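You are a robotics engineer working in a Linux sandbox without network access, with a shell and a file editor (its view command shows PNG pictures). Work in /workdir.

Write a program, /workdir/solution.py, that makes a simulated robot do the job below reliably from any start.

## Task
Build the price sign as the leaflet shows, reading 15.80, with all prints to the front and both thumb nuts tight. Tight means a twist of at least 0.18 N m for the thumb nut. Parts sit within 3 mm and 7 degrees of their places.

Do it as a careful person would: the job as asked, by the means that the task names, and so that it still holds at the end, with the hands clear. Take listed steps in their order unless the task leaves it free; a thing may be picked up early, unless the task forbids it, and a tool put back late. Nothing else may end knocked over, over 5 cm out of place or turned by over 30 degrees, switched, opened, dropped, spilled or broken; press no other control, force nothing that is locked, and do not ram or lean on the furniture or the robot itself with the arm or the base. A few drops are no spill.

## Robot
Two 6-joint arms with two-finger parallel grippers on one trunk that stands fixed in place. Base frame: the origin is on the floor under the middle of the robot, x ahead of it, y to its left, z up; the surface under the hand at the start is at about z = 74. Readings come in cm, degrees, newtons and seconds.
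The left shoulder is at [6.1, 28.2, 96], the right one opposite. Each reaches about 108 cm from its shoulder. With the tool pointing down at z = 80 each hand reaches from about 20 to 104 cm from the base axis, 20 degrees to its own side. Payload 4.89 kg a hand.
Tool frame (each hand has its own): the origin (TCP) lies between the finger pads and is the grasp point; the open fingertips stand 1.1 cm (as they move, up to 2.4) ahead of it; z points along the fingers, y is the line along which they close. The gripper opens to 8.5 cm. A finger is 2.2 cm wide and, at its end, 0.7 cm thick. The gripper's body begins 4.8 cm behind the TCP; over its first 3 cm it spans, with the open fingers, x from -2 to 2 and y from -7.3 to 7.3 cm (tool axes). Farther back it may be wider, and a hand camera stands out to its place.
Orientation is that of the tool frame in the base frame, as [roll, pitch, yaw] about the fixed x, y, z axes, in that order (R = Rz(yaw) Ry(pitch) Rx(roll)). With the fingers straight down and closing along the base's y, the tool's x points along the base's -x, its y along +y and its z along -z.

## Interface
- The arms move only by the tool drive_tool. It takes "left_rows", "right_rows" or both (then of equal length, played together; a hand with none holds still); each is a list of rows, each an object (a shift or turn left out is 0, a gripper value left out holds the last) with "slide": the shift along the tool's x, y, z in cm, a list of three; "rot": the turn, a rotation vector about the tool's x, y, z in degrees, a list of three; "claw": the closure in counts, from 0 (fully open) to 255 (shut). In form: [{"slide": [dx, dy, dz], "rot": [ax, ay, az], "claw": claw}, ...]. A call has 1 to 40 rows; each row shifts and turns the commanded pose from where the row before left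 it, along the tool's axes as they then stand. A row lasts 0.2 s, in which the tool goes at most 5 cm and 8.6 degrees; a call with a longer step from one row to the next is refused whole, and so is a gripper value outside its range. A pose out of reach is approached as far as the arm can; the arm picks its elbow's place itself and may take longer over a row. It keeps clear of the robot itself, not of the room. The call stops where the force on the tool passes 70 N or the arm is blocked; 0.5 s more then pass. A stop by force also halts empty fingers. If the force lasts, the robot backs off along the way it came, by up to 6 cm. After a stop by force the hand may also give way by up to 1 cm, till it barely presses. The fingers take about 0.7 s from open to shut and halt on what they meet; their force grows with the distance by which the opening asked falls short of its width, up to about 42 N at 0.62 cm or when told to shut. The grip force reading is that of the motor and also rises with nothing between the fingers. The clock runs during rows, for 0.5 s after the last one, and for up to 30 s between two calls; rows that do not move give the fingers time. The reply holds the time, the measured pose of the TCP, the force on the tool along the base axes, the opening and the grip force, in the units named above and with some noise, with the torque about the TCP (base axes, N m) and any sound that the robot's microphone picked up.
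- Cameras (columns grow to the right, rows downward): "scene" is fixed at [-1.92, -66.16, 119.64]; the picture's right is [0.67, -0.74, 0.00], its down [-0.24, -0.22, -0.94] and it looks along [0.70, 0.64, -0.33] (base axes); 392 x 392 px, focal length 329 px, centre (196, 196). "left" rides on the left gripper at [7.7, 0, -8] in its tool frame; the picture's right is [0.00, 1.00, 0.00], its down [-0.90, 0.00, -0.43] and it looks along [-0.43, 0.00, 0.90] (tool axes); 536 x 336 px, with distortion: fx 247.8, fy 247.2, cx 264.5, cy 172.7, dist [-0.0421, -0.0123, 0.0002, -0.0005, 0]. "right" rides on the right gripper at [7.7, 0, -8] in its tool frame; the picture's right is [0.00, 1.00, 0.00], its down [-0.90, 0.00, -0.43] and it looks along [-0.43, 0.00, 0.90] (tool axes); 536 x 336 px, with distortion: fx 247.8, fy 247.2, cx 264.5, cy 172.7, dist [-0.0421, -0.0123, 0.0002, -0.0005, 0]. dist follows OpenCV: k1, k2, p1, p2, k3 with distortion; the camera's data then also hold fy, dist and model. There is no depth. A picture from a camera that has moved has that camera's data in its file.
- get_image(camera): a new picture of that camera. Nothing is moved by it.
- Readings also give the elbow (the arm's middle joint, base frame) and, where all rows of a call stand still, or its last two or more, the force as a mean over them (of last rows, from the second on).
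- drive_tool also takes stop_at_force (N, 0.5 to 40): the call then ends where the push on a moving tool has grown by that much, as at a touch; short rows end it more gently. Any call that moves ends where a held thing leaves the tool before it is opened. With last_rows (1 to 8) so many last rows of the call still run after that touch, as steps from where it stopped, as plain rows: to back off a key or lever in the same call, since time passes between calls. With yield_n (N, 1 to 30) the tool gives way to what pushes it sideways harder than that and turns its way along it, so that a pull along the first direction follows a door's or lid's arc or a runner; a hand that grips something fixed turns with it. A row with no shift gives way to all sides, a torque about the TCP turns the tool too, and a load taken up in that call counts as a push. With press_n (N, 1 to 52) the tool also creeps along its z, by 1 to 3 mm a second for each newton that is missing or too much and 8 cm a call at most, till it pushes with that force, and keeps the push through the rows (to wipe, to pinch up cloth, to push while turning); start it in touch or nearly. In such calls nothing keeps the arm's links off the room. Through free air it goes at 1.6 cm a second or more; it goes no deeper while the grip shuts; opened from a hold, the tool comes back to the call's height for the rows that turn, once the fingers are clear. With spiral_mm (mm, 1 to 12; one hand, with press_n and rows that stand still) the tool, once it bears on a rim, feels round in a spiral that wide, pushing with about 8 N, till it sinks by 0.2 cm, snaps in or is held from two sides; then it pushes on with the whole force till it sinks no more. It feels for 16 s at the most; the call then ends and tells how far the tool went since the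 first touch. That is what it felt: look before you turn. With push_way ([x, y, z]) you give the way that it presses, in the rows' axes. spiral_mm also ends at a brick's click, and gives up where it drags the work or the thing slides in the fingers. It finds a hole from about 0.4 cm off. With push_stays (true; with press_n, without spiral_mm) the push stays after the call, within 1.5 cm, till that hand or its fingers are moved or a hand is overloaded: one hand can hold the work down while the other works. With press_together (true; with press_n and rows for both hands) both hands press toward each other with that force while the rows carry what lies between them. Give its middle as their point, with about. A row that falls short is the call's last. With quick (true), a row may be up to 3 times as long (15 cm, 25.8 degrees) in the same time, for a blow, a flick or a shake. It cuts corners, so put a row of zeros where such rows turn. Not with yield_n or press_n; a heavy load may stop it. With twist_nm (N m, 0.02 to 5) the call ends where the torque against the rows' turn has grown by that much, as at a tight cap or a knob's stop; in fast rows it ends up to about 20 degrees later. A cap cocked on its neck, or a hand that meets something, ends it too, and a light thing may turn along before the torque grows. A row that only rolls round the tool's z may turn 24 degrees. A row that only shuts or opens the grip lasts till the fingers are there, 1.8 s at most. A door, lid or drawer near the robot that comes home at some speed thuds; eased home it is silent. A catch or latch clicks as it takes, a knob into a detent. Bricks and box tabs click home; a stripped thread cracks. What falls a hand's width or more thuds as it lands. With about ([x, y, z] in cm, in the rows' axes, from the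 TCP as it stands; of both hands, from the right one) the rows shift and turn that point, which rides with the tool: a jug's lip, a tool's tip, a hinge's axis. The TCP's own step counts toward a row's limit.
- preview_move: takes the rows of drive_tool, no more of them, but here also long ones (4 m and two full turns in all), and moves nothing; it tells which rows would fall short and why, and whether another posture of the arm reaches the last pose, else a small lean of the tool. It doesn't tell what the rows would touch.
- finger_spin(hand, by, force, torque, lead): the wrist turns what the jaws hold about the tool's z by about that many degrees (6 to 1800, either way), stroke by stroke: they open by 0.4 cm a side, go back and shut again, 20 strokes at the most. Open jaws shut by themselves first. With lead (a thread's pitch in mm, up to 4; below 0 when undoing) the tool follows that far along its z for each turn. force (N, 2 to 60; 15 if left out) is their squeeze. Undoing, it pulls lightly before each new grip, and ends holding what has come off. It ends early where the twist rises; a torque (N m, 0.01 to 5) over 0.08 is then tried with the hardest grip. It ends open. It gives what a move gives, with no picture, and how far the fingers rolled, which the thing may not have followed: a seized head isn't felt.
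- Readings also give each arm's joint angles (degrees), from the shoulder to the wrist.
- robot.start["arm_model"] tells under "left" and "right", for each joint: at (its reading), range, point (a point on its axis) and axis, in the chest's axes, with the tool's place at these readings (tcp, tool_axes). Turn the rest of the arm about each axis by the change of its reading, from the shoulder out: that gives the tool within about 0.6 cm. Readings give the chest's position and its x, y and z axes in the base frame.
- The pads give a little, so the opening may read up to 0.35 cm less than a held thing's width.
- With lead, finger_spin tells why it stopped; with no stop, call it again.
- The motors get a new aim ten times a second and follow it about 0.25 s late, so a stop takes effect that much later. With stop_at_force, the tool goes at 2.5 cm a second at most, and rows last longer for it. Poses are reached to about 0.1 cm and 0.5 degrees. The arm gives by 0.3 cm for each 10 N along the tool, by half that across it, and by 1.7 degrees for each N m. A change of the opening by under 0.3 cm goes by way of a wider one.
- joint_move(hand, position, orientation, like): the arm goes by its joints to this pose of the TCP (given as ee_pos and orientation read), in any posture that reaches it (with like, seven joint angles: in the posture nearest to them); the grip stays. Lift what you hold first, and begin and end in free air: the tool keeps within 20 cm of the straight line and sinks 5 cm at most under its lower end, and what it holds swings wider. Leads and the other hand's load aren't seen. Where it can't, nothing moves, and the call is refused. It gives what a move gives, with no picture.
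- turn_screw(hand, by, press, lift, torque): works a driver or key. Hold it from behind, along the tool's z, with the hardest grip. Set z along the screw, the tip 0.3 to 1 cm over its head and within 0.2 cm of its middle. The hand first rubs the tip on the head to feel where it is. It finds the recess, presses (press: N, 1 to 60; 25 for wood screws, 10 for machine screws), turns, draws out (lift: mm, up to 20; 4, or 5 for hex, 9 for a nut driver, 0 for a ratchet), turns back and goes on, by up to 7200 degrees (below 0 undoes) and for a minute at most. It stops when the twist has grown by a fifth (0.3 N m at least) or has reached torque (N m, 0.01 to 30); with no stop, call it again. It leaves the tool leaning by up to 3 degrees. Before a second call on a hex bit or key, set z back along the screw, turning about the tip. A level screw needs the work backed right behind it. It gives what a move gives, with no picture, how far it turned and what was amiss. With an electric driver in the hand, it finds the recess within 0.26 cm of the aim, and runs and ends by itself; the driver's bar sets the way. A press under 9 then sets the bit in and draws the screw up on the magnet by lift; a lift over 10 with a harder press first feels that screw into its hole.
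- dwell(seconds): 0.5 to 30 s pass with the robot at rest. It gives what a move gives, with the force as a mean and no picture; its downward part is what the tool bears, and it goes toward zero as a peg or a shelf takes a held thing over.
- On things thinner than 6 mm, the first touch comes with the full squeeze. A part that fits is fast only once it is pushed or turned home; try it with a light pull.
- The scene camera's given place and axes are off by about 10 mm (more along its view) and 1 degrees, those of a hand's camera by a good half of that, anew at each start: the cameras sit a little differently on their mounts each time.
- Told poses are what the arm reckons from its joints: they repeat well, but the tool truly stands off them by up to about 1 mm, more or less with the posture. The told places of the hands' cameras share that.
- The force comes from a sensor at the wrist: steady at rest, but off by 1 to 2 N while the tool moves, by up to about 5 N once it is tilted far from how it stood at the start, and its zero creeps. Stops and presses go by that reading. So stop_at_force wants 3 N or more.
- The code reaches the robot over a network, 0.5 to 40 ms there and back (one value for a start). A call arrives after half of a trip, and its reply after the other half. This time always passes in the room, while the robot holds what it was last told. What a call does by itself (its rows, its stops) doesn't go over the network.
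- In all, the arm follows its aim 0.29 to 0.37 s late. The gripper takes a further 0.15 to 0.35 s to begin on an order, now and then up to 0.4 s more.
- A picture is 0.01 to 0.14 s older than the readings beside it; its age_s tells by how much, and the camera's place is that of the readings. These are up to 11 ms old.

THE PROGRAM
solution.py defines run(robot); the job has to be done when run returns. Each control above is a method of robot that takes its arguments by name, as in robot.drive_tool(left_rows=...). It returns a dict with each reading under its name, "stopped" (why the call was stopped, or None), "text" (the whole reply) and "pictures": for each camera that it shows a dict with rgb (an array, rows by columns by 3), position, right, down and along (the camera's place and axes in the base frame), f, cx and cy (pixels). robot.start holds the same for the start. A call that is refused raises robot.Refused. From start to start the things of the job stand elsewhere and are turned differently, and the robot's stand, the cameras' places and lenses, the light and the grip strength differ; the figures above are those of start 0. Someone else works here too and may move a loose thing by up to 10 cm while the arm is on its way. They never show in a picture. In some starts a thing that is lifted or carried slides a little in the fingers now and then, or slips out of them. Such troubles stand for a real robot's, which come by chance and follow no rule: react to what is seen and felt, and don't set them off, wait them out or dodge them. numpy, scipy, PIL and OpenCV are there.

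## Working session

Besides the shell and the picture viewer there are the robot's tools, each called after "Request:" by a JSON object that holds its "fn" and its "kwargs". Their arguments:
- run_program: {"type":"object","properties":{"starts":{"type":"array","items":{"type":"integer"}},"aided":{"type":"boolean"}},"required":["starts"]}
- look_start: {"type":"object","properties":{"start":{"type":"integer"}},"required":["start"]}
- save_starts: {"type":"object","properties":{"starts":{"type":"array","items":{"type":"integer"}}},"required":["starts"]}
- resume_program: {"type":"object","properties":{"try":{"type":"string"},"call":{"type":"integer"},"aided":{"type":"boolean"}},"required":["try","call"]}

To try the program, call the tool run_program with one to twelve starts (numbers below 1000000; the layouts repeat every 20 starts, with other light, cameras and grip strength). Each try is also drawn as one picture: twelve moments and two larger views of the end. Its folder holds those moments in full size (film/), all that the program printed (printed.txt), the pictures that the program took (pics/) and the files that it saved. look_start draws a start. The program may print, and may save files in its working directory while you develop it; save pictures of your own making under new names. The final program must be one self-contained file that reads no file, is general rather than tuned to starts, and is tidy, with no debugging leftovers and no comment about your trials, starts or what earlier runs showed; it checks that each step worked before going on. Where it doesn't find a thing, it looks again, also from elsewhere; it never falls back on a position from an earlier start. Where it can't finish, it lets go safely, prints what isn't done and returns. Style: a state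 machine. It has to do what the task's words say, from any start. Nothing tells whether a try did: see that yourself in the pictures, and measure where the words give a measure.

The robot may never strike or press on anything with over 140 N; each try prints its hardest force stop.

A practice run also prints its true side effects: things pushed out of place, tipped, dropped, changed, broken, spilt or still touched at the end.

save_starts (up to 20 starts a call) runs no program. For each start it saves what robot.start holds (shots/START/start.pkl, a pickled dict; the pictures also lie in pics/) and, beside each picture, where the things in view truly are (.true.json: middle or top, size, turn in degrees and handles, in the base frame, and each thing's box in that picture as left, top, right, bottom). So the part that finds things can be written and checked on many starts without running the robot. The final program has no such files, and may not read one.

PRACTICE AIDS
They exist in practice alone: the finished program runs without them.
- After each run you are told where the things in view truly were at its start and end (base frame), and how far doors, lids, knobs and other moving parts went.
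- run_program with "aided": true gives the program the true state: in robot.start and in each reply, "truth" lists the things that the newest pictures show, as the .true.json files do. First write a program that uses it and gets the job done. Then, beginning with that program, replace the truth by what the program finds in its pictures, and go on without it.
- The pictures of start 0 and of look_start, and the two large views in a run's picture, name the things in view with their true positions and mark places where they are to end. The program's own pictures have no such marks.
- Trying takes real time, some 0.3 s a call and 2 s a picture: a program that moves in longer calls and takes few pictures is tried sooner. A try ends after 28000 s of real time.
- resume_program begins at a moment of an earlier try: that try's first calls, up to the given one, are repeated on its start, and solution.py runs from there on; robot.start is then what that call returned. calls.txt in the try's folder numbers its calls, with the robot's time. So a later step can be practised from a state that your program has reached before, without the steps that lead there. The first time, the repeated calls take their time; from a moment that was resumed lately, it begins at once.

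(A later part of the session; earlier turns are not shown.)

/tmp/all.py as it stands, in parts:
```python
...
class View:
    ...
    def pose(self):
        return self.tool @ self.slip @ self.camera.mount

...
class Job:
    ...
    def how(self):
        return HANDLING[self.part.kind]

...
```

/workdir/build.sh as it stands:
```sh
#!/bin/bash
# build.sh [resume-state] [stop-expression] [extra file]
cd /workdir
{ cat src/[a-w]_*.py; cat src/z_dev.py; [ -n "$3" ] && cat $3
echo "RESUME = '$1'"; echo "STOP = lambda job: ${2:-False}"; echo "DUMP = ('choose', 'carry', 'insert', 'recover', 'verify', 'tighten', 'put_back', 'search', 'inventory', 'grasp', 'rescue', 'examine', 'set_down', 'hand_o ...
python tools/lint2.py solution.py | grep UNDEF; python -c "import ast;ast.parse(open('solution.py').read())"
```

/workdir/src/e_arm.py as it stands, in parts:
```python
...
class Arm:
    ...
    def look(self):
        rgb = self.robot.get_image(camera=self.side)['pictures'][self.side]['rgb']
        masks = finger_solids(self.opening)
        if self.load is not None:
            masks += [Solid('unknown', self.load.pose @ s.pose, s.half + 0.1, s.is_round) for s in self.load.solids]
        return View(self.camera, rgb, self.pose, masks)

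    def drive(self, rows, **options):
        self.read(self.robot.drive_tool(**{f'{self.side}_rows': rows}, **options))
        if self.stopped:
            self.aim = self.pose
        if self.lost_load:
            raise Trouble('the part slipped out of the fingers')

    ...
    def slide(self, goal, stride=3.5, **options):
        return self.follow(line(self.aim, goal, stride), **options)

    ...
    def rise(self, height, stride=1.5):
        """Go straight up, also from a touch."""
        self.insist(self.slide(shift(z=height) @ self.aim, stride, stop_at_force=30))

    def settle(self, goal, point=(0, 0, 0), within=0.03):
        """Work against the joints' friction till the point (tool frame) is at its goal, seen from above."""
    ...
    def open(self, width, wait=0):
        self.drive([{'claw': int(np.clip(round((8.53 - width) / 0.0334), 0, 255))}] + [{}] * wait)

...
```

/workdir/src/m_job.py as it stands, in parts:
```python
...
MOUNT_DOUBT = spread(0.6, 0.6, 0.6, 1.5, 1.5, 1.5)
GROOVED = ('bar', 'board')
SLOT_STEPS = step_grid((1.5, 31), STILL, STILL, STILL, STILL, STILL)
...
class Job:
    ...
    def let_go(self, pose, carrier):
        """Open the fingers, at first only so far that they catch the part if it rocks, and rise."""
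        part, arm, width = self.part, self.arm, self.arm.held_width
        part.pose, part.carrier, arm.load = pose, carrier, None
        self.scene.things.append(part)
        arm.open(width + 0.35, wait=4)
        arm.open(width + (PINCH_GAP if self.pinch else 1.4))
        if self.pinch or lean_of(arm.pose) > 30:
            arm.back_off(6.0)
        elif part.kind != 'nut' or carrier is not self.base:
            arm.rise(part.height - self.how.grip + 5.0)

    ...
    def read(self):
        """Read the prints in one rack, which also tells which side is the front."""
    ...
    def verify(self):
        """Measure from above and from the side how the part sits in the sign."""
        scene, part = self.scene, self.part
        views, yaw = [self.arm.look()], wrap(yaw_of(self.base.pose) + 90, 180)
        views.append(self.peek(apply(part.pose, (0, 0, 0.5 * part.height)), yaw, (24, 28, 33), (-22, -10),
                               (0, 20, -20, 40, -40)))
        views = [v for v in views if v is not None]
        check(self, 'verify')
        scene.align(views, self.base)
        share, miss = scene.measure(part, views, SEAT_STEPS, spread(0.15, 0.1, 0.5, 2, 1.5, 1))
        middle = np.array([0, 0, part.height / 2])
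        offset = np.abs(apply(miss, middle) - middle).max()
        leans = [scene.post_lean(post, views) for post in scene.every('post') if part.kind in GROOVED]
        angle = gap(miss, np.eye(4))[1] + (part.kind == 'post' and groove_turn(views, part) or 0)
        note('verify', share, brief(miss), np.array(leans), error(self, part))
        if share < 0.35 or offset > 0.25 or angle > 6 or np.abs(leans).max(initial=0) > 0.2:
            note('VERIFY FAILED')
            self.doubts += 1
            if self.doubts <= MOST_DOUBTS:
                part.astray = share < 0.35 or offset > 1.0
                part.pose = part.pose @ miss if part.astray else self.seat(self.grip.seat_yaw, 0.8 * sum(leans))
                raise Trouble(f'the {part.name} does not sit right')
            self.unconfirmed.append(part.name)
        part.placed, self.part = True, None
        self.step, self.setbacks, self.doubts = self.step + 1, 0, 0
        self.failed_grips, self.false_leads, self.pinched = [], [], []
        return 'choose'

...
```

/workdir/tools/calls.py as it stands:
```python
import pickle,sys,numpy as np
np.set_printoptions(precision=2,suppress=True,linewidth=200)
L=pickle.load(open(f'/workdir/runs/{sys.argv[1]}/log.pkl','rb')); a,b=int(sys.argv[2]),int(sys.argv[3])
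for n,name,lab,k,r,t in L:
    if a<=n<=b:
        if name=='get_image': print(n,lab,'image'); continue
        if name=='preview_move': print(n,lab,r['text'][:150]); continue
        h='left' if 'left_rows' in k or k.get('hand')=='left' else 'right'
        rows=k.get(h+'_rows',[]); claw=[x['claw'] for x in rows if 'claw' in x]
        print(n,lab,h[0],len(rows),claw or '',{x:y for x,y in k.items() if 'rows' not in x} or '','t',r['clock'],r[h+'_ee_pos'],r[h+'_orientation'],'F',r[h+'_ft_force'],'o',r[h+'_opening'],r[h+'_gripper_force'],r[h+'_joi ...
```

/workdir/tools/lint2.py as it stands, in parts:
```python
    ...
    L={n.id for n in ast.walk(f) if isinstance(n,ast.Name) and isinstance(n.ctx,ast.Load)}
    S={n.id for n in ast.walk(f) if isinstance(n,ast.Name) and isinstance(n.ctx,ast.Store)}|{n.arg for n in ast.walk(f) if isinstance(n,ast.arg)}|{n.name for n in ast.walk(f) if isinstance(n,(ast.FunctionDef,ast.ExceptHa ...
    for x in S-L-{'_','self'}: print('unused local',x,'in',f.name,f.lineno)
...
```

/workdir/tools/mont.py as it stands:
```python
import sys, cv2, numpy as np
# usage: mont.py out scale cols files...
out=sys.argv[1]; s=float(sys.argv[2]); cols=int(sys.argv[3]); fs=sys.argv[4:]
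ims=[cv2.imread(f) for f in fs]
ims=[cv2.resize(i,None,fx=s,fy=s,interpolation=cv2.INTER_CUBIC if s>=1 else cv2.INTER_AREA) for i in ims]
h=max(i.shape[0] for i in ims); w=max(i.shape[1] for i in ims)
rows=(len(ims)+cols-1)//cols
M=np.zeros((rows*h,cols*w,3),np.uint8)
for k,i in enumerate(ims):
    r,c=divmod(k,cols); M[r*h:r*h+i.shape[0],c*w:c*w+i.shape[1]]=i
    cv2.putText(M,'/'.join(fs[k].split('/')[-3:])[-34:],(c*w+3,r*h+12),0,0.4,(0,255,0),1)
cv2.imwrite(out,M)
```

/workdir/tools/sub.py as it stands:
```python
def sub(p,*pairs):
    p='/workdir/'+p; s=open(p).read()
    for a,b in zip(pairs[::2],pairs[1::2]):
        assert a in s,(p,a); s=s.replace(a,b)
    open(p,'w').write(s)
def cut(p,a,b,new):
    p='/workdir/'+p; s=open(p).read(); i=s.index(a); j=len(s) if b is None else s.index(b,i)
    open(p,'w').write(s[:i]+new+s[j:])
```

```bash
cd /workdir && ls runs/028_start143/state_insert* runs/028_start144/state_insert* runs/032_start163/state_insert* | grep -E "_5[0-9][0-9]|_6[0-9][0-9]|_7[0-9][0-9]"; tail -22 runs/028_start143/notes.txt | cut -c1-200;  tail -22 runs/028_start144/notes.txt | cut -c1-200; python tools/calls.py 028_start143 545 600 | tail -22 | cut -c1-250
```

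```text
runs/028_start143/state_insert_505.pkl
runs/028_start143/state_insert_537.pkl
runs/028_start143/state_insert_569.pkl
runs/028_start143/state_insert_604.pkl
runs/028_start143/state_insert_643.pkl
runs/028_start144/state_insert_527.pkl
runs/028_start144/state_insert_563.pkl
runs/028_start144/state_insert_660.pkl
runs/028_start144/state_insert_702.pkl
runs/028_start144/state_insert_741.pkl
runs/032_start163/state_insert_533.pkl
runs/032_start163/state_insert_576.pkl
    spin ['chest axes: [[1.0, 0.0, 0.0], [0.0, 1.0, 0.0], [0.0, 0.0, 1.0]]', 'fingers rolled: 900.0', 'strokes: 6'] [  59.64  -12.89   95.62 -179.      0.5    48.8 ]
    spin ['fingers rolled: 131.0', 'strokes: 3', 'stopped: the twist at the wrist rose to the torque asked for'] [  59.55  -12.93   95.65 -179.5    -0.5   123.  ]
    check 2.48 stopped in row 3 (right hand): the torque grew by the amount asked; the commanded pose is now the measured one 0.3
[620] 1313s verify nut
    verify 0.84 [ 0.03  0.02 -0.03  0.89 -2.93 -0.01] [] err 0.14 0.05 0.00 yaw 0.0 tilt 0
[624] 1316s choose 
[626] 1320s find star
    found left 0.89 err -0.04 0.00 0.00 yaw -0.5 tilt 0
[629] 1324s approach star
    above ('left', 0, 0, 0) 4.25 0.89 0.87 err -0.13 0.06 0.01 yaw -0.5 tilt 0
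    own 0.92 [ 0.    0.   -0.    0.01 -0.   -0.08]
[633] 1329s grasp star
    gripped 0.4 30.4 [-0.3 -0.2  0.6]
[640] 1338s carry star
    confirm 0.93
    base 1.0 err 0.04 0.05 0.00 yaw 0.0 tilt 0
[643] 1342s insert star
    stopped stopped in row 39 (l [-0.5 -0.4  1.3] [ 0.05 -0.06  0.02] [-0.    0.03 -0.04 -0.   -0.1  -0.06]
[650] 1359s verify star
    verify 0.85 [-0.03  0.04  0.02 -2.64  0.21  0.79] [] err -0.06 0.25 0.00 yaw 0.0 tilt 3
[654] 1362s choose 
[654] 1362s finish 
    spin ['chest axes: [[1.0, 0.0, 0.0], [0.0, 1.0, 0.0], [0.0, 0.0, 1.0]]', 'fingers rolled: 900.0', 'strokes: 6'] [ 41.76   2.62  95.4  179.5   -0.3   70.5 ]
    spin ['fingers rolled: 141.0', 'strokes: 4', 'stopped: the twist at the wrist rose to the torque asked for'] [ 41.81   2.63  95.34 180.     0.   118.3 ]
    check 2.4 stopped in row 3 (right hand): the torque grew by the amount asked; the commanded pose is now the measured one 0.8
[718] 1503s verify nut
    verify 0.9 [ 0.07 -0.02  0.03 -0.79 -3.3   0.07] [] err 0.08 0.05 0.00 yaw 0.0 tilt 0
[722] 1507s choose 
[724] 1512s find star
    found left 0.87 err -0.07 0.03 0.00 yaw 0.3 tilt 0
[727] 1516s approach star
    above ('left', 180, 0, 0) 4.25 0.87 0.91 err -0.03 0.02 0.02 yaw 0.3 tilt 0
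    own 0.92 [-0.    0.    0.    0.03  0.01 -0.04]
[731] 1521s grasp star
    gripped 0.4 24.5 [-1.1  0.9  1.1]
[738] 1530s carry star
    confirm 0.95
    base 1.0 err 0.05 0.02 0.00 yaw -0.0 tilt 0
[741] 1537s insert star
    stopped stopped in row 39 (l [-0.6  0.6  1.8] [-0.1  -0.07  0.01] [-0.03  0.   -0.01  0.    0.1  -0.03]
[748] 1554s verify star
    verify 0.78 [-0.01 -0.09 -0.01  1.96 -0.17  0.39] [] err -0.02 -0.17 0.00 yaw -0.0 tilt 3
[752] 1558s choose 
[752] 1558s finish 
579 tighten nut r 0  {'hand': 'right', 'by': 1800, 'force': 15, 'torque': 0.35, 'lead': 1.0} t 1111.9 [59.97, 13.6, 95.37] [-179.7, 0.7, -146.6] F [1.5, 1.1, -1.6] o 3.8 0.0  the twist at the wrist rose to the torque asked for
580 tighten nut r 1 [255]  t 1113.1 [59.98, 13.59, 95.37] [-179.8, 0.7, -146.6] F [1.4, 0.2, -1.6] o 2.4 34.3  
581 tighten nut r 30  {'twist_nm': 0.26} t 1114.2 [59.98, 13.57, 95.37] [-179.8, 0.7, -147.3] F [1.6, 0.7, -0.6] o 2.4 34.0  stopped in row 3 (right hand): the torque grew by the amount asked; the com
582 tighten nut r 1 [137]  t 1115.4 [59.98, 13.58, 95.38] [-179.8, 0.7, -147.3] F [1.2, 1.2, -1.0] o 3.88 0.1  
583 tighten nut r 3  {'stop_at_force': 30} t 1117.6 [59.99, 13.6, 99.33] [-179.8, 0.7, -147.3] F [1.6, 0.9, -1.7] o 3.88 0.1  
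584 verify nut image
585 verify nut every row is in reach
586 verify nut r 8   t 1119.9 [54.55, 13.48, 107.84] [179.8, 22.2, 179.1] F [1.8, 1.4, -1.6] o 3.88 0.1  
587 verify nut image
588 find nut every row is in reach
589 find nut r 17   t 1124.2 [60.45, -24.66, 86.41] [-179.9, 0.1, -179.9] F [1.3, 0.8, -0.9] o 3.88 0.0  
590 find nut image
591 approach nut r 1 [107]  t 1125.4 [60.45, -24.65, 86.43] [-179.9, 0.1, -179.9] F [1.7, 0.7, -0.4] o 4.88 0.2  
592 approach nut every row is in reach
593 approach nut r 3   t 1126.7 [58.89, -24.56, 79.6] [-179.9, 0.0, 178.4] F [1.8, 0.6, -1.2] o 4.88 0.1  
594 approach nut image
595 grasp nut r 1 [137]  t 1128.0 [58.89, -24.56, 79.61] [-179.9, 0.0, 178.4] F [1.8, 1.0, -1.0] o 3.88 0.1  
596 grasp nut r 2  {'stop_at_force': 8} t 1129.2 [58.93, -24.59, 78.2] [-179.9, 0.0, 178.4] F [1.1, 1.5, -1.1] o 3.88 0.1  
597 grasp nut r 5  {'stop_at_force': 8} t 1130.8 [58.9, -24.58, 76.67] [-179.9, 0.0, 178.4] F [1.7, 1.1, -1.3] o 3.88 0.0  
598 grasp nut r 1   t 1131.6 [58.8, -24.53, 76.7] [-179.9, 0.0, 178.4] F [2.3, 1.0, -1.2] o 3.88 0.1  
599 grasp nut r 1 [255]  t 1132.8 [58.79, -24.53, 76.69] [-179.9, 0.0, 178.4] F [2.4, 1.0, -0.9] o 2.56 34.1  
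600 grasp nut r 6  {'stop_at_force': 12} t 1134.6 [58.82, -24.55, 79.73] [-179.9, 0.0, 178.4] F [1.6, 0.3, -1.7] o 2.56 33.6  
```

```bash
cd /workdir && python tools/calls.py 028_start143 640 652 | cut -c1-230; cat > x3.py <<'E'


_Job = Job
class Job(_Job):
    def show(self, label):
        self.arm.look()
        t = self.robot.seen.get('offer star'); r = self.robot.seen.get('top rail')
        print(label, self.arm.opening, self.arm.pose[:3, 3].round(2), t and (t[0]['centre'], t[0]['tilt'], t[0]['foot_top_z']), r and r[0]['centre'])

    def let_go(self, pose, carrier):
        part, arm, width = self.part, self.arm, self.arm.held_width
        part.pose, part.carrier, arm.load = pose, carrier, None
        self.scene.things.append(part)
        self.show('held')
        arm.open(width + 0.35, wait=4); self.show('ajar')
        arm.drive([{}] * 5); self.show('ajar later')
        arm.open(width + 1.4); self.show('open')
        arm.open(width + 0.15, wait=4); self.show('closed in')
        arm.open(width + 0.5, wait=4); self.show('ajar')
        arm.open(width + 1.4); self.show('open')
        arm.rise(part.height - self.how.grip + 5.0); self.show('risen')
E
./build.sh 028_start143/state_insert_643.pkl "job.state=='choose'" x3.py
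```

```text
640 grasp star image
641 carry star every row is in reach
642 carry star l 18   t 1342.5 [59.55, 0.15, 106.12] [179.5, 0.3, 88.4] F [-0.4, -0.1, 0.2] o 0.4 29.7  
643 carry star image
644 insert star l 2  {'stop_at_force': 8} t 1343.9 [59.48, 0.19, 104.37] [179.5, 0.3, 88.4] F [-0.4, -0.1, 0.7] o 0.4 29.7  
645 insert star l 1   t 1344.7 [59.65, 0.35, 104.18] [-180.0, 0.1, 88.9] F [-0.3, -0.3, 0.2] o 0.4 30.0  
646 insert star l 40  {'stop_at_force': 6.0} t 1353.0 [59.68, 0.33, 100.74] [-180.0, 0.1, 88.9] F [-0.5, -0.4, 1.3] o 0.4 29.7  stopped in row 39 (left hand): the force on the tool changed by as much as 
647 insert star image
648 insert star l 5 [233]  t 1354.6 [59.69, 0.32, 100.74] [-179.5, 0.0, 88.9] F [-0.2, -0.3, 0.9] o 0.8 0.0  
649 insert star l 1 [201]  t 1355.7 [59.69, 0.32, 100.74] [-179.5, 0.0, 88.9] F [-0.2, -0.4, 0.8] o 1.8 0.0  
650 insert star l 4  {'stop_at_force': 30} t 1358.6 [59.68, 0.33, 106.47] [-179.5, 0.0, 88.9] F [0.1, -0.3, 0.6] o 1.8 0.1  
651 verify star image
652 verify star every row is in reach
UNDEFINED P in dump 2653
UNDEFINED U in undump 2662
```

Request:
{"fn": "resume_program", "kwargs": {"try": "028_start143", "call": 643, "aided": true}}

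```text
start 143: the program ran to its end; ended at 1370 s after 24 calls; force stops 0; side effects: none; picture: runs/035_start143/film.png
truly, at the start (base frame, cm): sign base middle [59.7, 0.3, 76.2], turned -91.0 degrees; number one tile middle [45.1, 28.6, 78.3], turned -91.0 degrees; number five tile middle [63.3, 24.3, 78.3], turned -85.0 degrees; decimal point tile middle [45.0, 22.0, 78.3], turned -91.0 degrees; number eight tile middle [61.7, 44.0, 78.3], turned -85.0 degrees; number zero tile middle [45.3, 35.2, 78.3], turned -91.0 degrees; unit tile middle [62.3, 37.5, 78.3], turned -85.0 degrees; grooved post middle [51.5, -34.4, 84.0], turned -102.0 degrees; grooved post middle [50.1, -41.3, 84.0], turned 78.0 degrees; middle bar middle [42.0, -15.7, 74.7], turned 43.0 degrees; name board middle [76.2, -34.2, 78.4], turned -101.0 degrees; top rail middle [76.4, 2.2, 75.3], turned 70.0 degrees; offer star middle [86.8, 24.9, 79.2], turned -105.0 degrees; thumb nut middle [58.8, -24.6, 74.8], turned -100.0 degrees; thumb nut middle [65.0, -22.8, 74.8], turned -45.0 degrees; number six tile middle [45.5, 41.8, 78.3], turned -91.0 degrees
truly, at the end (base frame, cm): sign base middle [59.7, 0.3, 76.2], turned -91.0 degrees; number one tile middle [59.9, 10.2, 79.1], turned -91.0 degrees; number five tile middle [59.8, 6.1, 79.1], turned -92.0 degrees; decimal point tile middle [59.7, 2.9, 79.1], turned -91.0 degrees; number eight tile middle [59.6, -0.3, 79.1], turned -91.0 degrees; number zero tile middle [59.6, -4.4, 79.1], turned -91.0 degrees; unit tile middle [59.5, -8.9, 79.1], turned -91.0 degrees; grooved post middle [60.0, 13.6, 84.8], turned -94.0 degrees; grooved post middle [59.4, -12.9, 84.8], turned 87.0 degrees; middle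 bar middle [59.7, 0.3, 83.5], turned 89.0 degrees; name board middle [59.7, 0.4, 87.8], turned -91.0 degrees; top rail middle [59.7, 0.4, 92.9], turned 89.0 degrees; offer star middle [59.7, 0.3, 97.2], turned -91.0 degrees; thumb nut middle [59.4, -12.9, 93.6], turned -29.0 degrees; thumb nut middle [60.0, 13.6, 93.6], turned 9.0 degrees; post holder middle [50.8, -37.9, 75.5], turned -102.0 degrees
held 0.4 [ 59.68   0.28 100.74] ([59.8, 0.4, 97.2], 0, [92.8, 101.6]) [59.7, 0.4, 92.9]
ajar 0.8 [ 59.69   0.28 100.74] ([59.7, 0.3, 97.2], 0, [92.8, 101.6]) [59.7, 0.4, 92.9]
ajar later 0.8 [ 59.69   0.28 100.74] ([59.7, 0.3, 97.2], 0, [92.8, 101.6]) [59.7, 0.4, 92.9]
open 1.8 [ 59.68   0.28 100.74] ([59.7, 0.3, 97.2], 0, [92.8, 101.6]) [59.7, 0.4, 92.9]
closed in 0.6 [ 59.69   0.29 100.74] ([59.7, 0.3, 97.2], 0, [92.8, 101.6]) [59.7, 0.4, 92.9]
ajar 1.0 [ 59.69   0.29 100.74] ([59.7, 0.3, 97.2], 0, [92.8, 101.6]) [59.7, 0.4, 92.9]
open 1.8 [ 59.69   0.29 100.74] ([59.7, 0.3, 97.2], 0, [92.8, 101.6]) [59.7, 0.4, 92.9]
risen 1.8 [ 59.69   0.32 106.46] ([59.7, 0.3, 97.2], 0, [92.8, 101.6]) [59.7, 0.4, 92.9]
The sign is built, and both nuts are tight.
step 14 calls 667 pictures 11 real 21 own 0 clock 1369.8
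```

```bash
cd /workdir && cat > x3.py <<'E'


_Job = Job
class Job(_Job):
    def show(self, label):
        self.arm.look()
        t = self.robot.seen.get('offer star'); r = self.robot.seen.get('top rail')
        print(label, self.arm.opening, self.arm.pose[:3, 3].round(2), t and (t[0]['centre'], t[0]['tilt'], t[0]['foot_top_z']), r and r[0]['centre'])

    def verify(self):
        part, arm, width = self.part, self.arm, self.arm.held_width
        self.show('before')
        goal = part.pose @ self.grip.hold
        arm.slide(goal, 1.0, stop_at_force=8); arm.settle(goal); self.show('down')
        arm.open(width + 0.15, wait=4); self.show('closed in')
        arm.open(width + 0.5, wait=4); self.show('ajar')
        arm.open(width + 1.4); self.show('open')
        arm.rise(part.height - self.how.grip + 5.0); self.show('risen')
        return _Job.verify(self)
E
sed -i 's/for n in ast.walk(f) if isinstance(n,(ast.FunctionDef,ast.ExceptHandler))/for n in ast.walk(f) if isinstance(n,(ast.FunctionDef,ast.ClassDef,ast.ExceptHandler))/' tools/lint2.py; ./build.sh 028_start143/state_verify_650.pkl "job.state=='choose'" x3.py
```

```text
(no output)
```

Request:
{"fn": "resume_program", "kwargs": {"try": "028_start143", "call": 650, "aided": true}}

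```text
start 143: the program ran to its end; ended at 1376 s after 18 calls; force stops 0; side effects: none; picture: runs/036_start143/film.png
truly, at the start (base frame, cm): sign base middle [59.7, 0.3, 76.2], turned -91.0 degrees; number one tile middle [45.1, 28.6, 78.3], turned -91.0 degrees; number five tile middle [63.3, 24.3, 78.3], turned -85.0 degrees; decimal point tile middle [45.0, 22.0, 78.3], turned -91.0 degrees; number eight tile middle [61.7, 44.0, 78.3], turned -85.0 degrees; number zero tile middle [45.3, 35.2, 78.3], turned -91.0 degrees; unit tile middle [62.3, 37.5, 78.3], turned -85.0 degrees; grooved post middle [51.5, -34.4, 84.0], turned -102.0 degrees; grooved post middle [50.1, -41.3, 84.0], turned 78.0 degrees; middle bar middle [42.0, -15.7, 74.7], turned 43.0 degrees; name board middle [76.2, -34.2, 78.4], turned -101.0 degrees; top rail middle [76.4, 2.2, 75.3], turned 70.0 degrees; offer star middle [86.8, 24.9, 79.2], turned -105.0 degrees; thumb nut middle [58.8, -24.6, 74.8], turned -100.0 degrees; thumb nut middle [65.0, -22.8, 74.8], turned -45.0 degrees; number six tile middle [45.5, 41.8, 78.3], turned -91.0 degrees
truly, at the end (base frame, cm): sign base middle [59.7, 0.3, 76.2], turned -91.0 degrees; number one tile middle [59.9, 10.2, 79.1], turned -91.0 degrees; number five tile middle [59.8, 6.1, 79.1], turned -92.0 degrees; decimal point tile middle [59.7, 2.9, 79.1], turned -91.0 degrees; number eight tile middle [59.6, -0.3, 79.1], turned -91.0 degrees; number zero tile middle [59.6, -4.4, 79.1], turned -91.0 degrees; unit tile middle [59.5, -8.9, 79.1], turned -91.0 degrees; grooved post middle [60.0, 13.6, 84.8], turned -93.0 degrees; grooved post middle [59.4, -12.9, 84.8], turned 87.0 degrees; middle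 bar middle [59.7, 0.3, 83.5], turned 89.0 degrees; name board middle [59.7, 0.4, 87.8], turned -91.0 degrees; top rail middle [59.7, 0.4, 92.9], turned 89.0 degrees; offer star middle [59.6, 0.4, 97.2], turned -91.0 degrees; thumb nut middle [59.4, -12.9, 93.6], turned -29.0 degrees; thumb nut middle [60.0, 13.6, 93.6], turned 9.0 degrees; post holder middle [50.8, -37.9, 75.5], turned -102.0 degrees
before 1.8 [ 59.68   0.33 106.47] ([59.9, 0.4, 97.2], 3, [92.8, 101.6]) [59.7, 0.4, 92.9]
down 1.8 [ 59.68   0.37 100.8 ] ([59.9, 0.4, 97.2], 3, [92.8, 101.6]) [59.7, 0.4, 92.9]
closed in 0.6 [ 59.58   0.39 100.8 ] ([59.6, 0.4, 97.2], 1, [92.8, 101.6]) [59.7, 0.4, 92.9]
ajar 0.8 [ 59.58   0.39 100.8 ] ([59.6, 0.4, 97.2], 1, [92.8, 101.6]) [59.7, 0.4, 92.9]
open 1.8 [ 59.58   0.39 100.8 ] ([59.6, 0.4, 97.2], 1, [92.8, 101.6]) [59.7, 0.4, 92.9]
risen 1.8 [ 59.66   0.34 106.53] ([59.6, 0.4, 97.2], 1, [92.8, 101.6]) [59.7, 0.4, 92.9]
The sign is built, and both nuts are tight.
step 14 calls 668 pictures 8 real 12 own 1 clock 1375.6
```

```bash
cd /workdir && cat > /tmp/e.py <<'E'
exec(open('/workdir/tools/sub.py').read())
sub('src/m_job.py','''        """Open the fingers, at first only so far that they catch the part if it rocks, and rise."""''','''        """Open the fingers, at first only so far that they catch the part if it rocks, and rise.
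        The star may tip in its pocket, so they close in on it once more without a squeeze."""''',
'''        arm.open(width + 0.35, wait=4)
''','''        for play in (0.35, 0.15, 0.5) if part.kind == 'star' else (0.35,):
            arm.open(width + play, wait=4)
''','''offset > 0.25 or angle > 6''','''offset > LEEWAY.get(part.kind, 0.25) or angle > 6''',
'''GROOVED = (''','''LEEWAY = {'star': 0.2}
GROOVED = (''')
E
python /tmp/e.py; ./build.sh "" "job.state=='read'"; grep -n "" runs/034_start200/calls.txt | sed -n '1,3p'; python - <<'E'
import glob,os
for s in (200,204):
    f=sorted(glob.glob(f'/workdir/runs/034_start{s}/pics/*.png'),key=lambda f:int(os.path.basename(f).split('_')[0]))
    print(s,[os.path.basename(x)[:-4] for x in f[:70]])
E
```

```text
1:1 0.0 s get_image
2:2 0.1 s get_image
3:3 0.1 s preview_move
200 ['000_scene', '000_left', '000_right', '001_left', '002_right', '008_left', '011_left', '015_left', '021_right', '024_right', '028_right', '032_right', '035_right', '039_right', '042_right', '048_left', '052_left', '055_left', '058_left', '062_left', '066_left', '069_left', '075_right', '081_left', '086_left', '096_left', '127_left', '131_left', '134_left', '138_left', '148_left', '157_left', '160_left', '163_left', '168_left', '176_left', '184_left', '187_left', '190_left', '194_left', '204_left', '216_left', '219_left', '222_left', '226_left', '236_left', '247_left', '250_left', '253_left', '258_left', '269_left', '277_left', '280_left', '286_right', '290_right', '302_right', '313_right', '316_right', '319_right', '323_right', '333_right', '342_right', '345_right', '348_right', '352_right', '361_right', '414_right', '417_right', '420_right', '424_right']
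204 ['000_scene', '000_left', '000_right', '001_left', '002_right', '008_left', '011_left', '015_left', '021_right', '024_right', '028_right', '032_right', '038_left', '041_left', '045_left', '051_right', '054_right', '058_right', '062_right', '065_right', '069_right', '072_right', '078_left', '082_left', '085_left', '089_left', '093_left', '097_left', '100_left', '106_right', '112_left', '117_left', '126_left', '135_left', '139_left', '142_left', '147_left', '157_left', '166_left', '169_left', '173_left', '177_left', '187_left', '200_left', '203_left', '207_left', '211_left', '221_left', '228_left', '231_left', '234_left', '239_left', '249_left', '260_left', '263_left', '266_left', '270_left', '280_left', '289_left', '292_left', '298_right', '302_right', '313_right', '323_right', '326_right', '329_right', '333_right', '342_right', '350_right', '354_right']
```

Request:
{"fn": "run_program", "kwargs": {"starts": [204,4,24,44,84,17,77], "aided": true}}

```text
start 204: the program ran to its end; ended at 94 s after 78 calls; force stops 0; side effects: none; picture: runs/037_start204/film.png
truly, at the start (base frame, cm): sign base middle [46.3, -9.8, 76.2], turned 110.0 degrees; number one tile middle [65.4, 31.9, 78.3], turned -71.0 degrees; number five tile middle [80.2, 23.6, 78.3], turned -75.0 degrees; decimal point tile middle [67.5, 25.6, 78.3], turned -71.0 degrees; number eight tile middle [75.2, 42.8, 78.3], turned -75.0 degrees; number zero tile middle [63.3, 38.2, 78.3], turned -71.0 degrees; unit tile middle [77.0, 36.4, 78.3], turned -75.0 degrees; grooved post middle [70.6, -34.3, 84.0], turned -117.0 degrees; grooved post middle [67.4, -40.5, 84.0], turned 63.0 degrees; middle bar middle [61.7, 12.3, 74.7], turned 167.0 degrees; name board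 middle [90.1, -29.9, 78.4], turned -83.0 degrees; top rail middle [79.2, 2.5, 75.3], turned -167.0 degrees; offer star middle [88.4, 26.9, 79.2], turned -76.0 degrees; thumb nut middle [69.9, -7.8, 74.8], turned -25.0 degrees; thumb nut middle [71.3, -14.4, 74.8], turned -53.0 degrees; number six tile middle [61.1, 44.4, 78.3], turned -71.0 degrees
truly, at the end (base frame, cm): sign base middle [46.3, -9.8, 76.2], turned 110.0 degrees; number five tile middle [80.2, 23.6, 78.3], turned -75.0 degrees; decimal point tile middle [67.5, 25.6, 78.3], turned -71.0 degrees; number eight tile middle [75.2, 42.8, 78.3], turned -75.0 degrees; number zero tile middle [63.3, 38.2, 78.3], turned -71.0 degrees; unit tile middle [77.0, 36.4, 78.3], turned -75.0 degrees; grooved post middle [70.6, -34.3, 84.0], turned -117.0 degrees; grooved post middle [67.4, -40.5, 84.0], turned 63.0 degrees; middle bar middle [61.7, 12.3, 74.7], turned 167.0 degrees; name board middle [90.1, -29.9, 78.4], turned -83.0 degrees; top rail middle [79.2, 2.5, 75.3], turned -167.0 degrees; offer star middle [88.4, 26.9, 79.2], turned -76.0 degrees; thumb nut middle [69.9, -7.8, 74.8], turned -25.0 degrees; thumb nut middle [71.3, -14.4, 74.8], turned -53.0 degrees; post holder middle [69.0, -37.4, 75.5], turned -117.0 degrees
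calibrate: the close pictures of the base do not agree
Not done; still to be fitted: 1, 5, ., 8, 0, unit, post, post, bar, board, rail, nut, nut, star
step 0 calls 78 pictures 24 real 86 own 27 clock 94.0

start 4: the program ran to its end; ended at 56 s after 50 calls; force stops 0; side effects: none; picture: runs/037_start4/film.png
truly, at the start (base frame, cm): sign base middle [46.3, -9.8, 76.2], turned 110.0 degrees; number one tile middle [65.4, 31.9, 78.3], turned -71.0 degrees; number five tile middle [80.2, 23.6, 78.3], turned -75.0 degrees; decimal point tile middle [67.5, 25.6, 78.3], turned -71.0 degrees; number eight tile middle [75.2, 42.8, 78.3], turned -75.0 degrees; number zero tile middle [63.3, 38.2, 78.3], turned -71.0 degrees; unit tile middle [77.0, 36.4, 78.3], turned -75.0 degrees; grooved post middle [70.6, -34.3, 84.0], turned -117.0 degrees; grooved post middle [67.4, -40.5, 84.0], turned 63.0 degrees; middle bar middle [61.7, 12.3, 74.7], turned 167.0 degrees; name board middle [90.1, -29.9, 78.4], turned -83.0 degrees; top rail middle [79.2, 2.5, 75.3], turned -167.0 degrees; offer star middle [88.4, 26.9, 79.2], turned -76.0 degrees; thumb nut middle [69.9, -7.8, 74.8], turned -25.0 degrees; thumb nut middle [71.3, -14.4, 74.8], turned -53.0 degrees; number six tile middle [61.1, 44.4, 78.3], turned -71.0 degrees
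truly, at the end (base frame, cm): sign base middle [46.3, -9.8, 76.2], turned 110.0 degrees; number one tile middle [65.4, 31.9, 78.3], turned -71.0 degrees; number five tile middle [80.2, 23.6, 78.3], turned -75.0 degrees; decimal point tile middle [67.5, 25.6, 78.3], turned -71.0 degrees; number eight tile middle [75.2, 42.8, 78.3], turned -75.0 degrees; number zero tile middle [63.3, 38.2, 78.3], turned -71.0 degrees; unit tile middle [77.0, 36.4, 78.3], turned -75.0 degrees; grooved post middle [70.6, -34.3, 84.0], turned -117.0 degrees; grooved post middle [67.4, -40.5, 84.0], turned 63.0 degrees; middle bar middle [61.7, 12.3, 74.7], turned 167.0 degrees; name board middle [90.1, -29.9, 78.4], turned -83.0 degrees; top rail middle [79.2, 2.5, 75.3], turned -167.0 degrees; offer star middle [88.4, 26.9, 79.2], turned -76.0 degrees; thumb nut middle [69.9, -7.8, 74.8], turned -25.0 degrees; thumb nut middle [71.3, -14.4, 74.8], turned -53.0 degrees; post holder middle [69.0, -37.4, 75.5], turned -117.0 degrees
Not done; still to be fitted: 1, 5, ., 8, 0, unit, post, post, bar, board, rail, nut, nut, star
step 0 calls 50 pictures 16 real 59 own 21 clock 56.4

start 24: the program ran to its end; ended at 56 s after 50 calls; force stops 0; side effects: none; picture: runs/037_start24/film.png
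truly, at the start (base frame, cm): sign base middle [46.3, -9.8, 76.2], turned 110.0 degrees; number one tile middle [65.4, 31.9, 78.3], turned -71.0 degrees; number five tile middle [80.2, 23.6, 78.3], turned -75.0 degrees; decimal point tile middle [67.5, 25.6, 78.3], turned -71.0 degrees; number eight tile middle [75.2, 42.8, 78.3], turned -75.0 degrees; number zero tile middle [63.3, 38.2, 78.3], turned -71.0 degrees; unit tile middle [77.0, 36.4, 78.3], turned -75.0 degrees; grooved post middle [70.6, -34.3, 84.0], turned -117.0 degrees; grooved post middle [67.4, -40.5, 84.0], turned 63.0 degrees; middle bar middle [61.7, 12.3, 74.7], turned 167.0 degrees; name board middle [90.1, -29.9, 78.4], turned -83.0 degrees; top rail middle [79.2, 2.5, 75.3], turned -167.0 degrees; offer star middle [88.4, 26.9, 79.2], turned -76.0 degrees; thumb nut middle [69.9, -7.8, 74.8], turned -25.0 degrees; thumb nut middle [71.3, -14.4, 74.8], turned -53.0 degrees; number six tile middle [61.1, 44.4, 78.3], turned -71.0 degrees
truly, at the end (base frame, cm): sign base middle [46.3, -9.8, 76.2], turned 110.0 degrees; number one tile middle [65.4, 31.9, 78.3], turned -71.0 degrees; number five tile middle [80.2, 23.6, 78.3], turned -75.0 degrees; decimal point tile middle [67.5, 25.6, 78.3], turned -71.0 degrees; number zero tile middle [63.3, 38.2, 78.3], turned -71.0 degrees; unit tile middle [77.0, 36.4, 78.3], turned -75.0 degrees; grooved post middle [70.6, -34.3, 84.0], turned -117.0 degrees; grooved post middle [67.4, -40.5, 84.0], turned 63.0 degrees; middle bar middle [61.7, 12.3, 74.7], turned 167.0 degrees; name board middle [90.1, -29.9, 78.4], turned -83.0 degrees; top rail middle [79.2, 2.5, 75.3], turned -167.0 degrees; offer star middle [88.4, 26.9, 79.2], turned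 -76.0 degrees; thumb nut middle [69.9, -7.8, 74.8], turned -25.0 degrees; thumb nut middle [71.3, -14.4, 74.8], turned -53.0 degrees; post holder middle [69.0, -37.4, 75.5], turned -117.0 degrees
Not done; still to be fitted: 1, 5, ., 8, 0, unit, post, post, bar, board, rail, nut, nut, star
step 0 calls 50 pictures 16 real 54 own 17 clock 55.7

start 44: the program ran to its end; ended at 57 s after 50 calls; force stops 0; side effects: none; picture: runs/037_start44/film.png
truly, at the start (base frame, cm): sign base middle [46.3, -9.8, 76.2], turned 110.0 degrees; number one tile middle [65.4, 31.9, 78.3], turned -71.0 degrees; number five tile middle [80.2, 23.6, 78.3], turned -75.0 degrees; decimal point tile middle [67.5, 25.6, 78.3], turned -71.0 degrees; number eight tile middle [75.2, 42.8, 78.3], turned -75.0 degrees; number zero tile middle [63.3, 38.2, 78.3], turned -71.0 degrees; unit tile middle [77.0, 36.4, 78.3], turned -75.0 degrees; grooved post middle [70.6, -34.3, 84.0], turned -117.0 degrees; grooved post middle [67.4, -40.5, 84.0], turned 63.0 degrees; middle bar middle [61.7, 12.3, 74.7], turned 167.0 degrees; name board middle [90.1, -29.9, 78.4], turned -83.0 degrees; top rail middle [79.2, 2.5, 75.3], turned -167.0 degrees; offer star middle [88.4, 26.9, 79.2], turned -76.0 degrees; thumb nut middle [69.9, -7.8, 74.8], turned -25.0 degrees; thumb nut middle [71.3, -14.4, 74.8], turned -53.0 degrees; number six tile middle [61.1, 44.4, 78.3], turned -71.0 degrees
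truly, at the end (base frame, cm): sign base middle [46.3, -9.8, 76.2], turned 110.0 degrees; number one tile middle [65.4, 31.9, 78.3], turned -71.0 degrees; number five tile middle [80.2, 23.6, 78.3], turned -75.0 degrees; number zero tile middle [63.3, 38.2, 78.3], turned -71.0 degrees; unit tile middle [77.0, 36.4, 78.3], turned -75.0 degrees; grooved post middle [70.6, -34.3, 84.0], turned -117.0 degrees; grooved post middle [67.4, -40.5, 84.0], turned 63.0 degrees; middle bar middle [61.7, 12.3, 74.7], turned 167.0 degrees; name board middle [90.1, -29.9, 78.4], turned -83.0 degrees; top rail middle [79.2, 2.5, 75.3], turned -167.0 degrees; offer star middle [88.4, 26.9, 79.2], turned -76.0 degrees; thumb nut middle [69.9, -7.8, 74.8], turned -25.0 degrees; thumb nut middle [71.3, -14.4, 74.8], turned -53.0 degrees; post holder middle [69.0, -37.4, 75.5], turned -117.0 degrees
Not done; still to be fitted: 1, 5, ., 8, 0, unit, post, post, bar, board, rail, nut, nut, star
step 0 calls 50 pictures 16 real 53 own 17 clock 56.6

start 84: the program ran to its end; ended at 58 s after 50 calls; force stops 0; side effects: none; picture: runs/037_start84/film.png
truly, at the start (base frame, cm): sign base middle [46.4, -9.8, 76.2], turned 110.0 degrees; number one tile middle [65.3, 31.9, 78.3], turned -71.0 degrees; number five tile middle [80.2, 23.7, 78.3], turned -75.0 degrees; decimal point tile middle [67.4, 25.7, 78.3], turned -71.0 degrees; number eight tile middle [75.2, 42.8, 78.3], turned -75.0 degrees; number zero tile middle [63.2, 38.2, 78.3], turned -71.0 degrees; unit tile middle [76.9, 36.5, 78.3], turned -75.0 degrees; grooved post middle [70.6, -34.3, 84.0], turned -117.0 degrees; grooved post middle [67.4, -40.5, 84.0], turned 63.0 degrees; middle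 bar middle [61.7, 12.3, 74.7], turned 167.0 degrees; name board middle [90.1, -29.9, 78.4], turned -83.0 degrees; top rail middle [79.2, 2.6, 75.3], turned -167.0 degrees; offer star middle [88.4, 26.9, 79.2], turned -76.0 degrees; thumb nut middle [69.9, -7.8, 74.8], turned -25.0 degrees; thumb nut middle [71.3, -14.4, 74.8], turned -53.0 degrees; number six tile middle [61.1, 44.4, 78.3], turned -71.0 degrees
truly, at the end (base frame, cm): sign base middle [46.4, -9.8, 76.2], turned 110.0 degrees; number one tile middle [65.3, 31.9, 78.3], turned -71.0 degrees; number five tile middle [80.2, 23.7, 78.3], turned -75.0 degrees; decimal point tile middle [67.4, 25.7, 78.3], turned -71.0 degrees; number zero tile middle [63.2, 38.2, 78.3], turned -71.0 degrees; unit tile middle [76.9, 36.5, 78.3], turned -75.0 degrees; grooved post middle [70.6, -34.3, 84.0], turned -117.0 degrees; grooved post middle [67.4, -40.5, 84.0], turned 63.0 degrees; middle bar middle [61.7, 12.3, 74.7], turned 167.0 degrees; name board middle [90.1, -29.9, 78.4], turned -83.0 degrees; top rail middle [79.2, 2.6, 75.3], turned -167.0 degrees; offer star middle [88.4, 26.9, 79.2], turned -76.0 degrees; thumb nut middle [69.9, -7.8, 74.8], turned -25.0 degrees; thumb nut middle [71.3, -14.4, 74.8], turned -53.0 degrees; post holder middle [69.0, -37.4, 75.5], turned -117.0 degrees
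Not done; still to be fitted: 1, 5, ., 8, 0, unit, post, post, bar, board, rail, nut, nut, star
step 0 calls 50 pictures 16 real 62 own 23 clock 57.5

start 17: the program ran to its end; ended at 56 s after 50 calls; force stops 0; side effects: none; picture: runs/037_start17/film.png
truly, at the start (base frame, cm): sign base middle [47.5, 4.5, 76.2], turned 177.0 degrees; number one tile middle [51.1, 25.1, 78.3], turned -62.0 degrees; number five tile middle [69.0, 16.8, 78.3], turned -90.0 degrees; decimal point tile middle [54.2, 19.3, 78.3], turned -62.0 degrees; number eight tile middle [68.9, 36.6, 78.3], turned -90.0 degrees; number zero tile middle [48.1, 31.0, 78.3], turned -62.0 degrees; unit tile middle [69.0, 30.0, 78.3], turned -90.0 degrees; grooved post middle [58.6, -33.8, 84.0], turned -80.0 degrees; grooved post middle [59.8, -40.7, 84.0], turned 100.0 degrees; middle bar middle [43.7, -17.6, 74.7], turned 96.0 degrees; name board middle [82.8, -30.4, 78.4], turned -94.0 degrees; top rail middle [77.3, -1.8, 75.3], turned 62.0 degrees; offer star middle [79.1, 30.0, 79.2], turned -105.0 degrees; thumb nut middle [61.7, -20.8, 74.8], turned -107.0 degrees; thumb nut middle [65.0, -27.1, 74.8], turned -46.0 degrees; number three tile middle [69.0, 23.4, 78.3], turned -90.0 degrees
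truly, at the end (base frame, cm): sign base middle [47.5, 4.5, 76.2], turned 177.0 degrees; number one tile middle [51.1, 25.1, 78.3], turned -62.0 degrees; number five tile middle [69.0, 16.8, 78.3], turned -90.0 degrees; decimal point tile middle [54.2, 19.3, 78.3], turned -62.0 degrees; number eight tile middle [68.9, 36.6, 78.3], turned -90.0 degrees; number zero tile middle [48.1, 31.0, 78.3], turned -62.0 degrees; unit tile middle [69.0, 30.0, 78.3], turned -90.0 degrees; grooved post middle [58.6, -33.8, 84.0], turned -80.0 degrees; grooved post middle [59.8, -40.7, 84.0], turned 100.0 degrees; middle bar middle [43.7, -17.6, 74.7], turned 96.0 degrees; name board middle [82.8, -30.4, 78.4], turned -94.0 degrees; top rail middle [77.3, -1.8, 75.3], turned 62.0 degrees; offer star middle [79.1, 30.0, 79.2], turned -105.0 degrees; thumb nut middle [61.7, -20.8, 74.8], turned -107.0 degrees; thumb nut middle [65.0, -27.1, 74.8], turned -46.0 degrees; near tile holder middle [49.6, 28.1, 75.0], turned -62.0 degrees
Not done; still to be fitted: 1, 5, ., 8, 0, unit, post, post, bar, board, rail, nut, nut, star
step 0 calls 50 pictures 16 real 62 own 24 clock 55.8

start 77: the program ran to its end; ended at 56 s after 50 calls; force stops 0; side effects: none; picture: runs/037_start77/film.png
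truly, at the start (base frame, cm): sign base middle [47.5, 4.5, 76.2], turned 177.0 degrees; number one tile middle [51.1, 25.1, 78.3], turned -62.0 degrees; number five tile middle [69.0, 16.8, 78.3], turned -90.0 degrees; decimal point tile middle [54.2, 19.3, 78.3], turned -62.0 degrees; number eight tile middle [68.9, 36.6, 78.3], turned -90.0 degrees; number zero tile middle [48.1, 31.0, 78.3], turned -62.0 degrees; unit tile middle [69.0, 30.0, 78.3], turned -90.0 degrees; grooved post middle [58.6, -33.8, 84.0], turned -80.0 degrees; grooved post middle [59.8, -40.7, 84.0], turned 100.0 degrees; middle bar middle [43.7, -17.6, 74.7], turned 96.0 degrees; name board middle [82.8, -30.4, 78.4], turned -94.0 degrees; top rail middle [77.3, -1.8, 75.3], turned 62.0 degrees; offer star middle [79.1, 30.0, 79.2], turned -105.0 degrees; thumb nut middle [61.7, -20.8, 74.8], turned -107.0 degrees; thumb nut middle [65.0, -27.1, 74.8], turned -46.0 degrees; number six tile middle [45.0, 36.8, 78.3], turned -62.0 degrees
truly, at the end (base frame, cm): sign base middle [47.5, 4.5, 76.2], turned 177.0 degrees; number one tile middle [51.1, 25.1, 78.3], turned -62.0 degrees; number five tile middle [69.0, 16.8, 78.3], turned -90.0 degrees; decimal point tile middle [54.2, 19.3, 78.3], turned -62.0 degrees; number eight tile middle [68.9, 36.6, 78.3], turned -90.0 degrees; number zero tile middle [48.1, 31.0, 78.3], turned -62.0 degrees; unit tile middle [69.0, 30.0, 78.3], turned -90.0 degrees; grooved post middle [58.6, -33.8, 84.0], turned -80.0 degrees; grooved post middle [59.8, -40.7, 84.0], turned 100.0 degrees; middle bar middle [43.7, -17.6, 74.7], turned 96.0 degrees; name board middle [82.8, -30.4, 78.4], turned -94.0 degrees; top rail middle [77.3, -1.8, 75.3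], turned 62.0 degrees; offer star middle [79.1, 30.0, 79.2], turned -105.0 degrees; thumb nut middle [61.7, -20.8, 74.8], turned -107.0 degrees; thumb nut middle [65.0, -27.1, 74.8], turned -46.0 degrees; near tile holder middle [49.6, 28.1, 75.0], turned -62.0 degrees
Not done; still to be fitted: 1, 5, ., 8, 0, unit, post, post, bar, board, rail, nut, nut, star
step 0 calls 50 pictures 16 real 52 own 16 clock 55.7
```

```bash
cd /workdir && head -14 runs/037_start204/notes.txt | cut -c1-200; grep -h "^    base \[" runs/037_*/notes.txt runs/028_*/notes.txt runs/032_*/notes.txt | cut -c1-150; P=runs/034_start204/pics; python tools/mont.py v/m.png 0.7 4 $P/021_right.png $P/024_right.png $P/028_right.png $P/032_right.png $P/038_left.png $P/041_left.png $P/045_left.png $P/051_right.png; ls runs/037_start204/pics | tr '\n' ' ' | sed 's/[0-9]*_[a-z]*.json//g'
```

```text
[2] 0s survey 
    edge 32.8 61.8 base 0.25 leafl 0.12 post  0.43
[24] 22s calibrate 
    base [101.21  -1.36  74.     0.    -0.   -89.38] 0.0 0.0
    SETBACK calibrate the close pictures of the base do not agree
[32] 40s survey 
    edge 32.4 62.6 base 0.80 leafl 0.12 post  0.61
[52] 60s calibrate 
    base [ 46.37  -9.78  74.03   0.13  -0.02 109.91] 0.93 0.98 0.97 0.96 0.93 0.98 0.97 0.95
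[78] 94s inventory 
    found [] leafl 0.30 tile  0.90 tile  0.82 star  0.84 board 0.52 post  0.65 rail 0.92 bar 1.01 nut 1.06 nut 0.92
[78] 94s read 
    base [ 47.49   4.51  74.07   0.16  -0.08 176.81] 0.98 0.97 0.96 0.97 0.97 0.96 0.96 0.97
    base [101.21  -1.36  74.     0.    -0.   -89.38] 0.0 0.0
    base [ 46.37  -9.78  74.03   0.13  -0.02 109.91] 0.93 0.98 0.97 0.96 0.93 0.98 0.97 0.95
    base [ 46.36  -9.8   74.05   0.16   0.01 110.06] 0.96 0.97 0.97 0.95 0.94 0.97 0.96 0.96
    base [ 46.35  -9.79  74.03   0.16  -0.   109.89] 0.96 0.97 0.97 0.93 0.96 0.97 0.97 0.96
    base [ 46.35  -9.77  74.02   0.15  -0.01 110.15] 0.96 0.97 0.97 0.96 0.92 0.97 0.97 0.95
    base [ 47.51   4.51  73.93   0.12  -0.13 176.92] 0.97 0.95 0.96 0.95 0.97 0.95 0.95 0.94
    base [ 46.38  -9.77  74.02   0.12  -0.01 110.  ] 0.93 0.97 0.97 0.96 0.95 0.98 0.97 0.96
    base [ 70.76  -1.78  74.04  -0.14  -0.03 -87.66] 0.94 0.94 0.95 0.95 0.97 0.98 0.97 0.96
    base [ 64.16  -3.55  74.01  -0.09  -0.06 -92.07] 0.92 0.97 0.97 0.95 0.96 0.97 0.97 0.95
    base [ 59.4   -0.36  73.99  -0.11  -0.04 -96.58] 0.93 0.97 0.96 0.96 0.95 0.96 0.97 0.95
    base [ 59.72   0.33  74.    -0.05   0.02 -91.06] 0.83 0.93 0.9 0.93 0.89 0.95 0.93 0.93
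    base [ 46.36  -9.83  74.02   0.14   0.01 110.06] 0.96 0.98 0.96 0.95 0.96 0.97 0.97 0.96
    base [ 67.61  -1.19  74.06  -0.11  -0.06 -83.05] 0.97 0.97 0.95 0.96 0.97 0.97 0.97 0.95
    base [ 63.     4.16  73.98  -0.16  -0.02 -81.62] 0.96 0.97 0.97 0.96 0.97 0.97 0.97 0.95
    base [ 61.27   7.26  73.92  -0.13  -0.06 -89.61] 0.97 0.97 0.97 0.95 0.97 0.97 0.97 0.96
    base [ 65.46  -0.04  74.04  -0.12  -0.05 -91.61] 0.89 0.98 0.95 0.96 0.96 0.98 0.97 0.96
    base [ 62.56  -4.28  74.03  -0.11  -0.04 -86.87] 0.96 0.97 0.97 0.95 0.96 0.97 0.97 0.95
    base [ 63.96  -1.49  74.01  -0.14  -0.05 -89.91] 0.97 0.97 0.95 0.96 0.97 0.97 0.97 0.96
    base [ 70.93  -3.04  74.08  -0.1   -0.05 -88.31] 0.94 0.97 0.91 0.94 0.94 0.97 0.97 0.95
    base [ 48.36   0.58  73.95  -0.13  -0.03 -85.26] 0.9 0.97 0.95 0.95 0.95 0.97 0.97 0.95
    base [ 64.74  -3.87  74.06  -0.09  -0.06 -96.56] 0.97 0.97 0.97 0.95 0.96 0.98 0.98 0.96
    base [ 66.6   -0.23  74.02  -0.15  -0.02 -89.84] 0.93 0.97 0.98 0.95 0.97 0.97 0.97 0.96
    base [ 57.06   7.69  74.    -0.16  -0.04 -81.06] 0.9 0.97 0.94 0.95 0.94 0.97 0.97 0.95
    base [ 63.49   3.99  74.03  -0.06  -0.01 -92.39] 0.98 0.98 0.91 0.98 0.98 0.98 0.95 0.98
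    base [ 47.47   4.5   74.03   0.12  -0.11 177.32] 0.96 0.97 0.91 0.97 0.98 0.97 0.94 0.93
    base [ 55.8    0.79  73.96  -0.08  -0.03 -96.65] 0.98 0.97 0.98 0.98 0.98 0.98 0.98 0.95
    base [ 60.34   0.95  73.99  -0.14  -0.05 -86.97] 0.9 0.97 0.96 0.95 0.96 0.97 0.97 0.96
    base [ 59.39  -0.41  74.    -0.11  -0.04 -96.84] 0.97 0.97 0.97 0.97 0.97 0.97 0.97 0.96
    base [ 59.73   0.31  74.02  -0.12  -0.03 -91.02] 0.94 0.96 0.97 0.95 0.97 0.97 0.97 0.96
    base [ 46.35  -9.79  74.     0.14  -0.02 110.15] 0.93 0.97 0.97 0.96 0.9 0.97 0.97 0.95
    base [ 67.54  -1.2   74.06  -0.11  -0.05 -82.96] 0.88 0.94 0.95 0.93 0.93 0.96 0.97 0.93
 000_left.png  000_right.png  000_scene.png  001_left.png  002_right.png  008_left.png  011_left.png  015_left.png  021_right.png  024_right.png  028_right.png  032_right.png  039_left.png  042_left.png  046_left.png  050_left.png  055_right.png  059_right.png  063_right.png  067_right.png  070_right.png  074_right.png  077_right.png  083_left.png  087_left.png  090_left.png  094_left.png 
```

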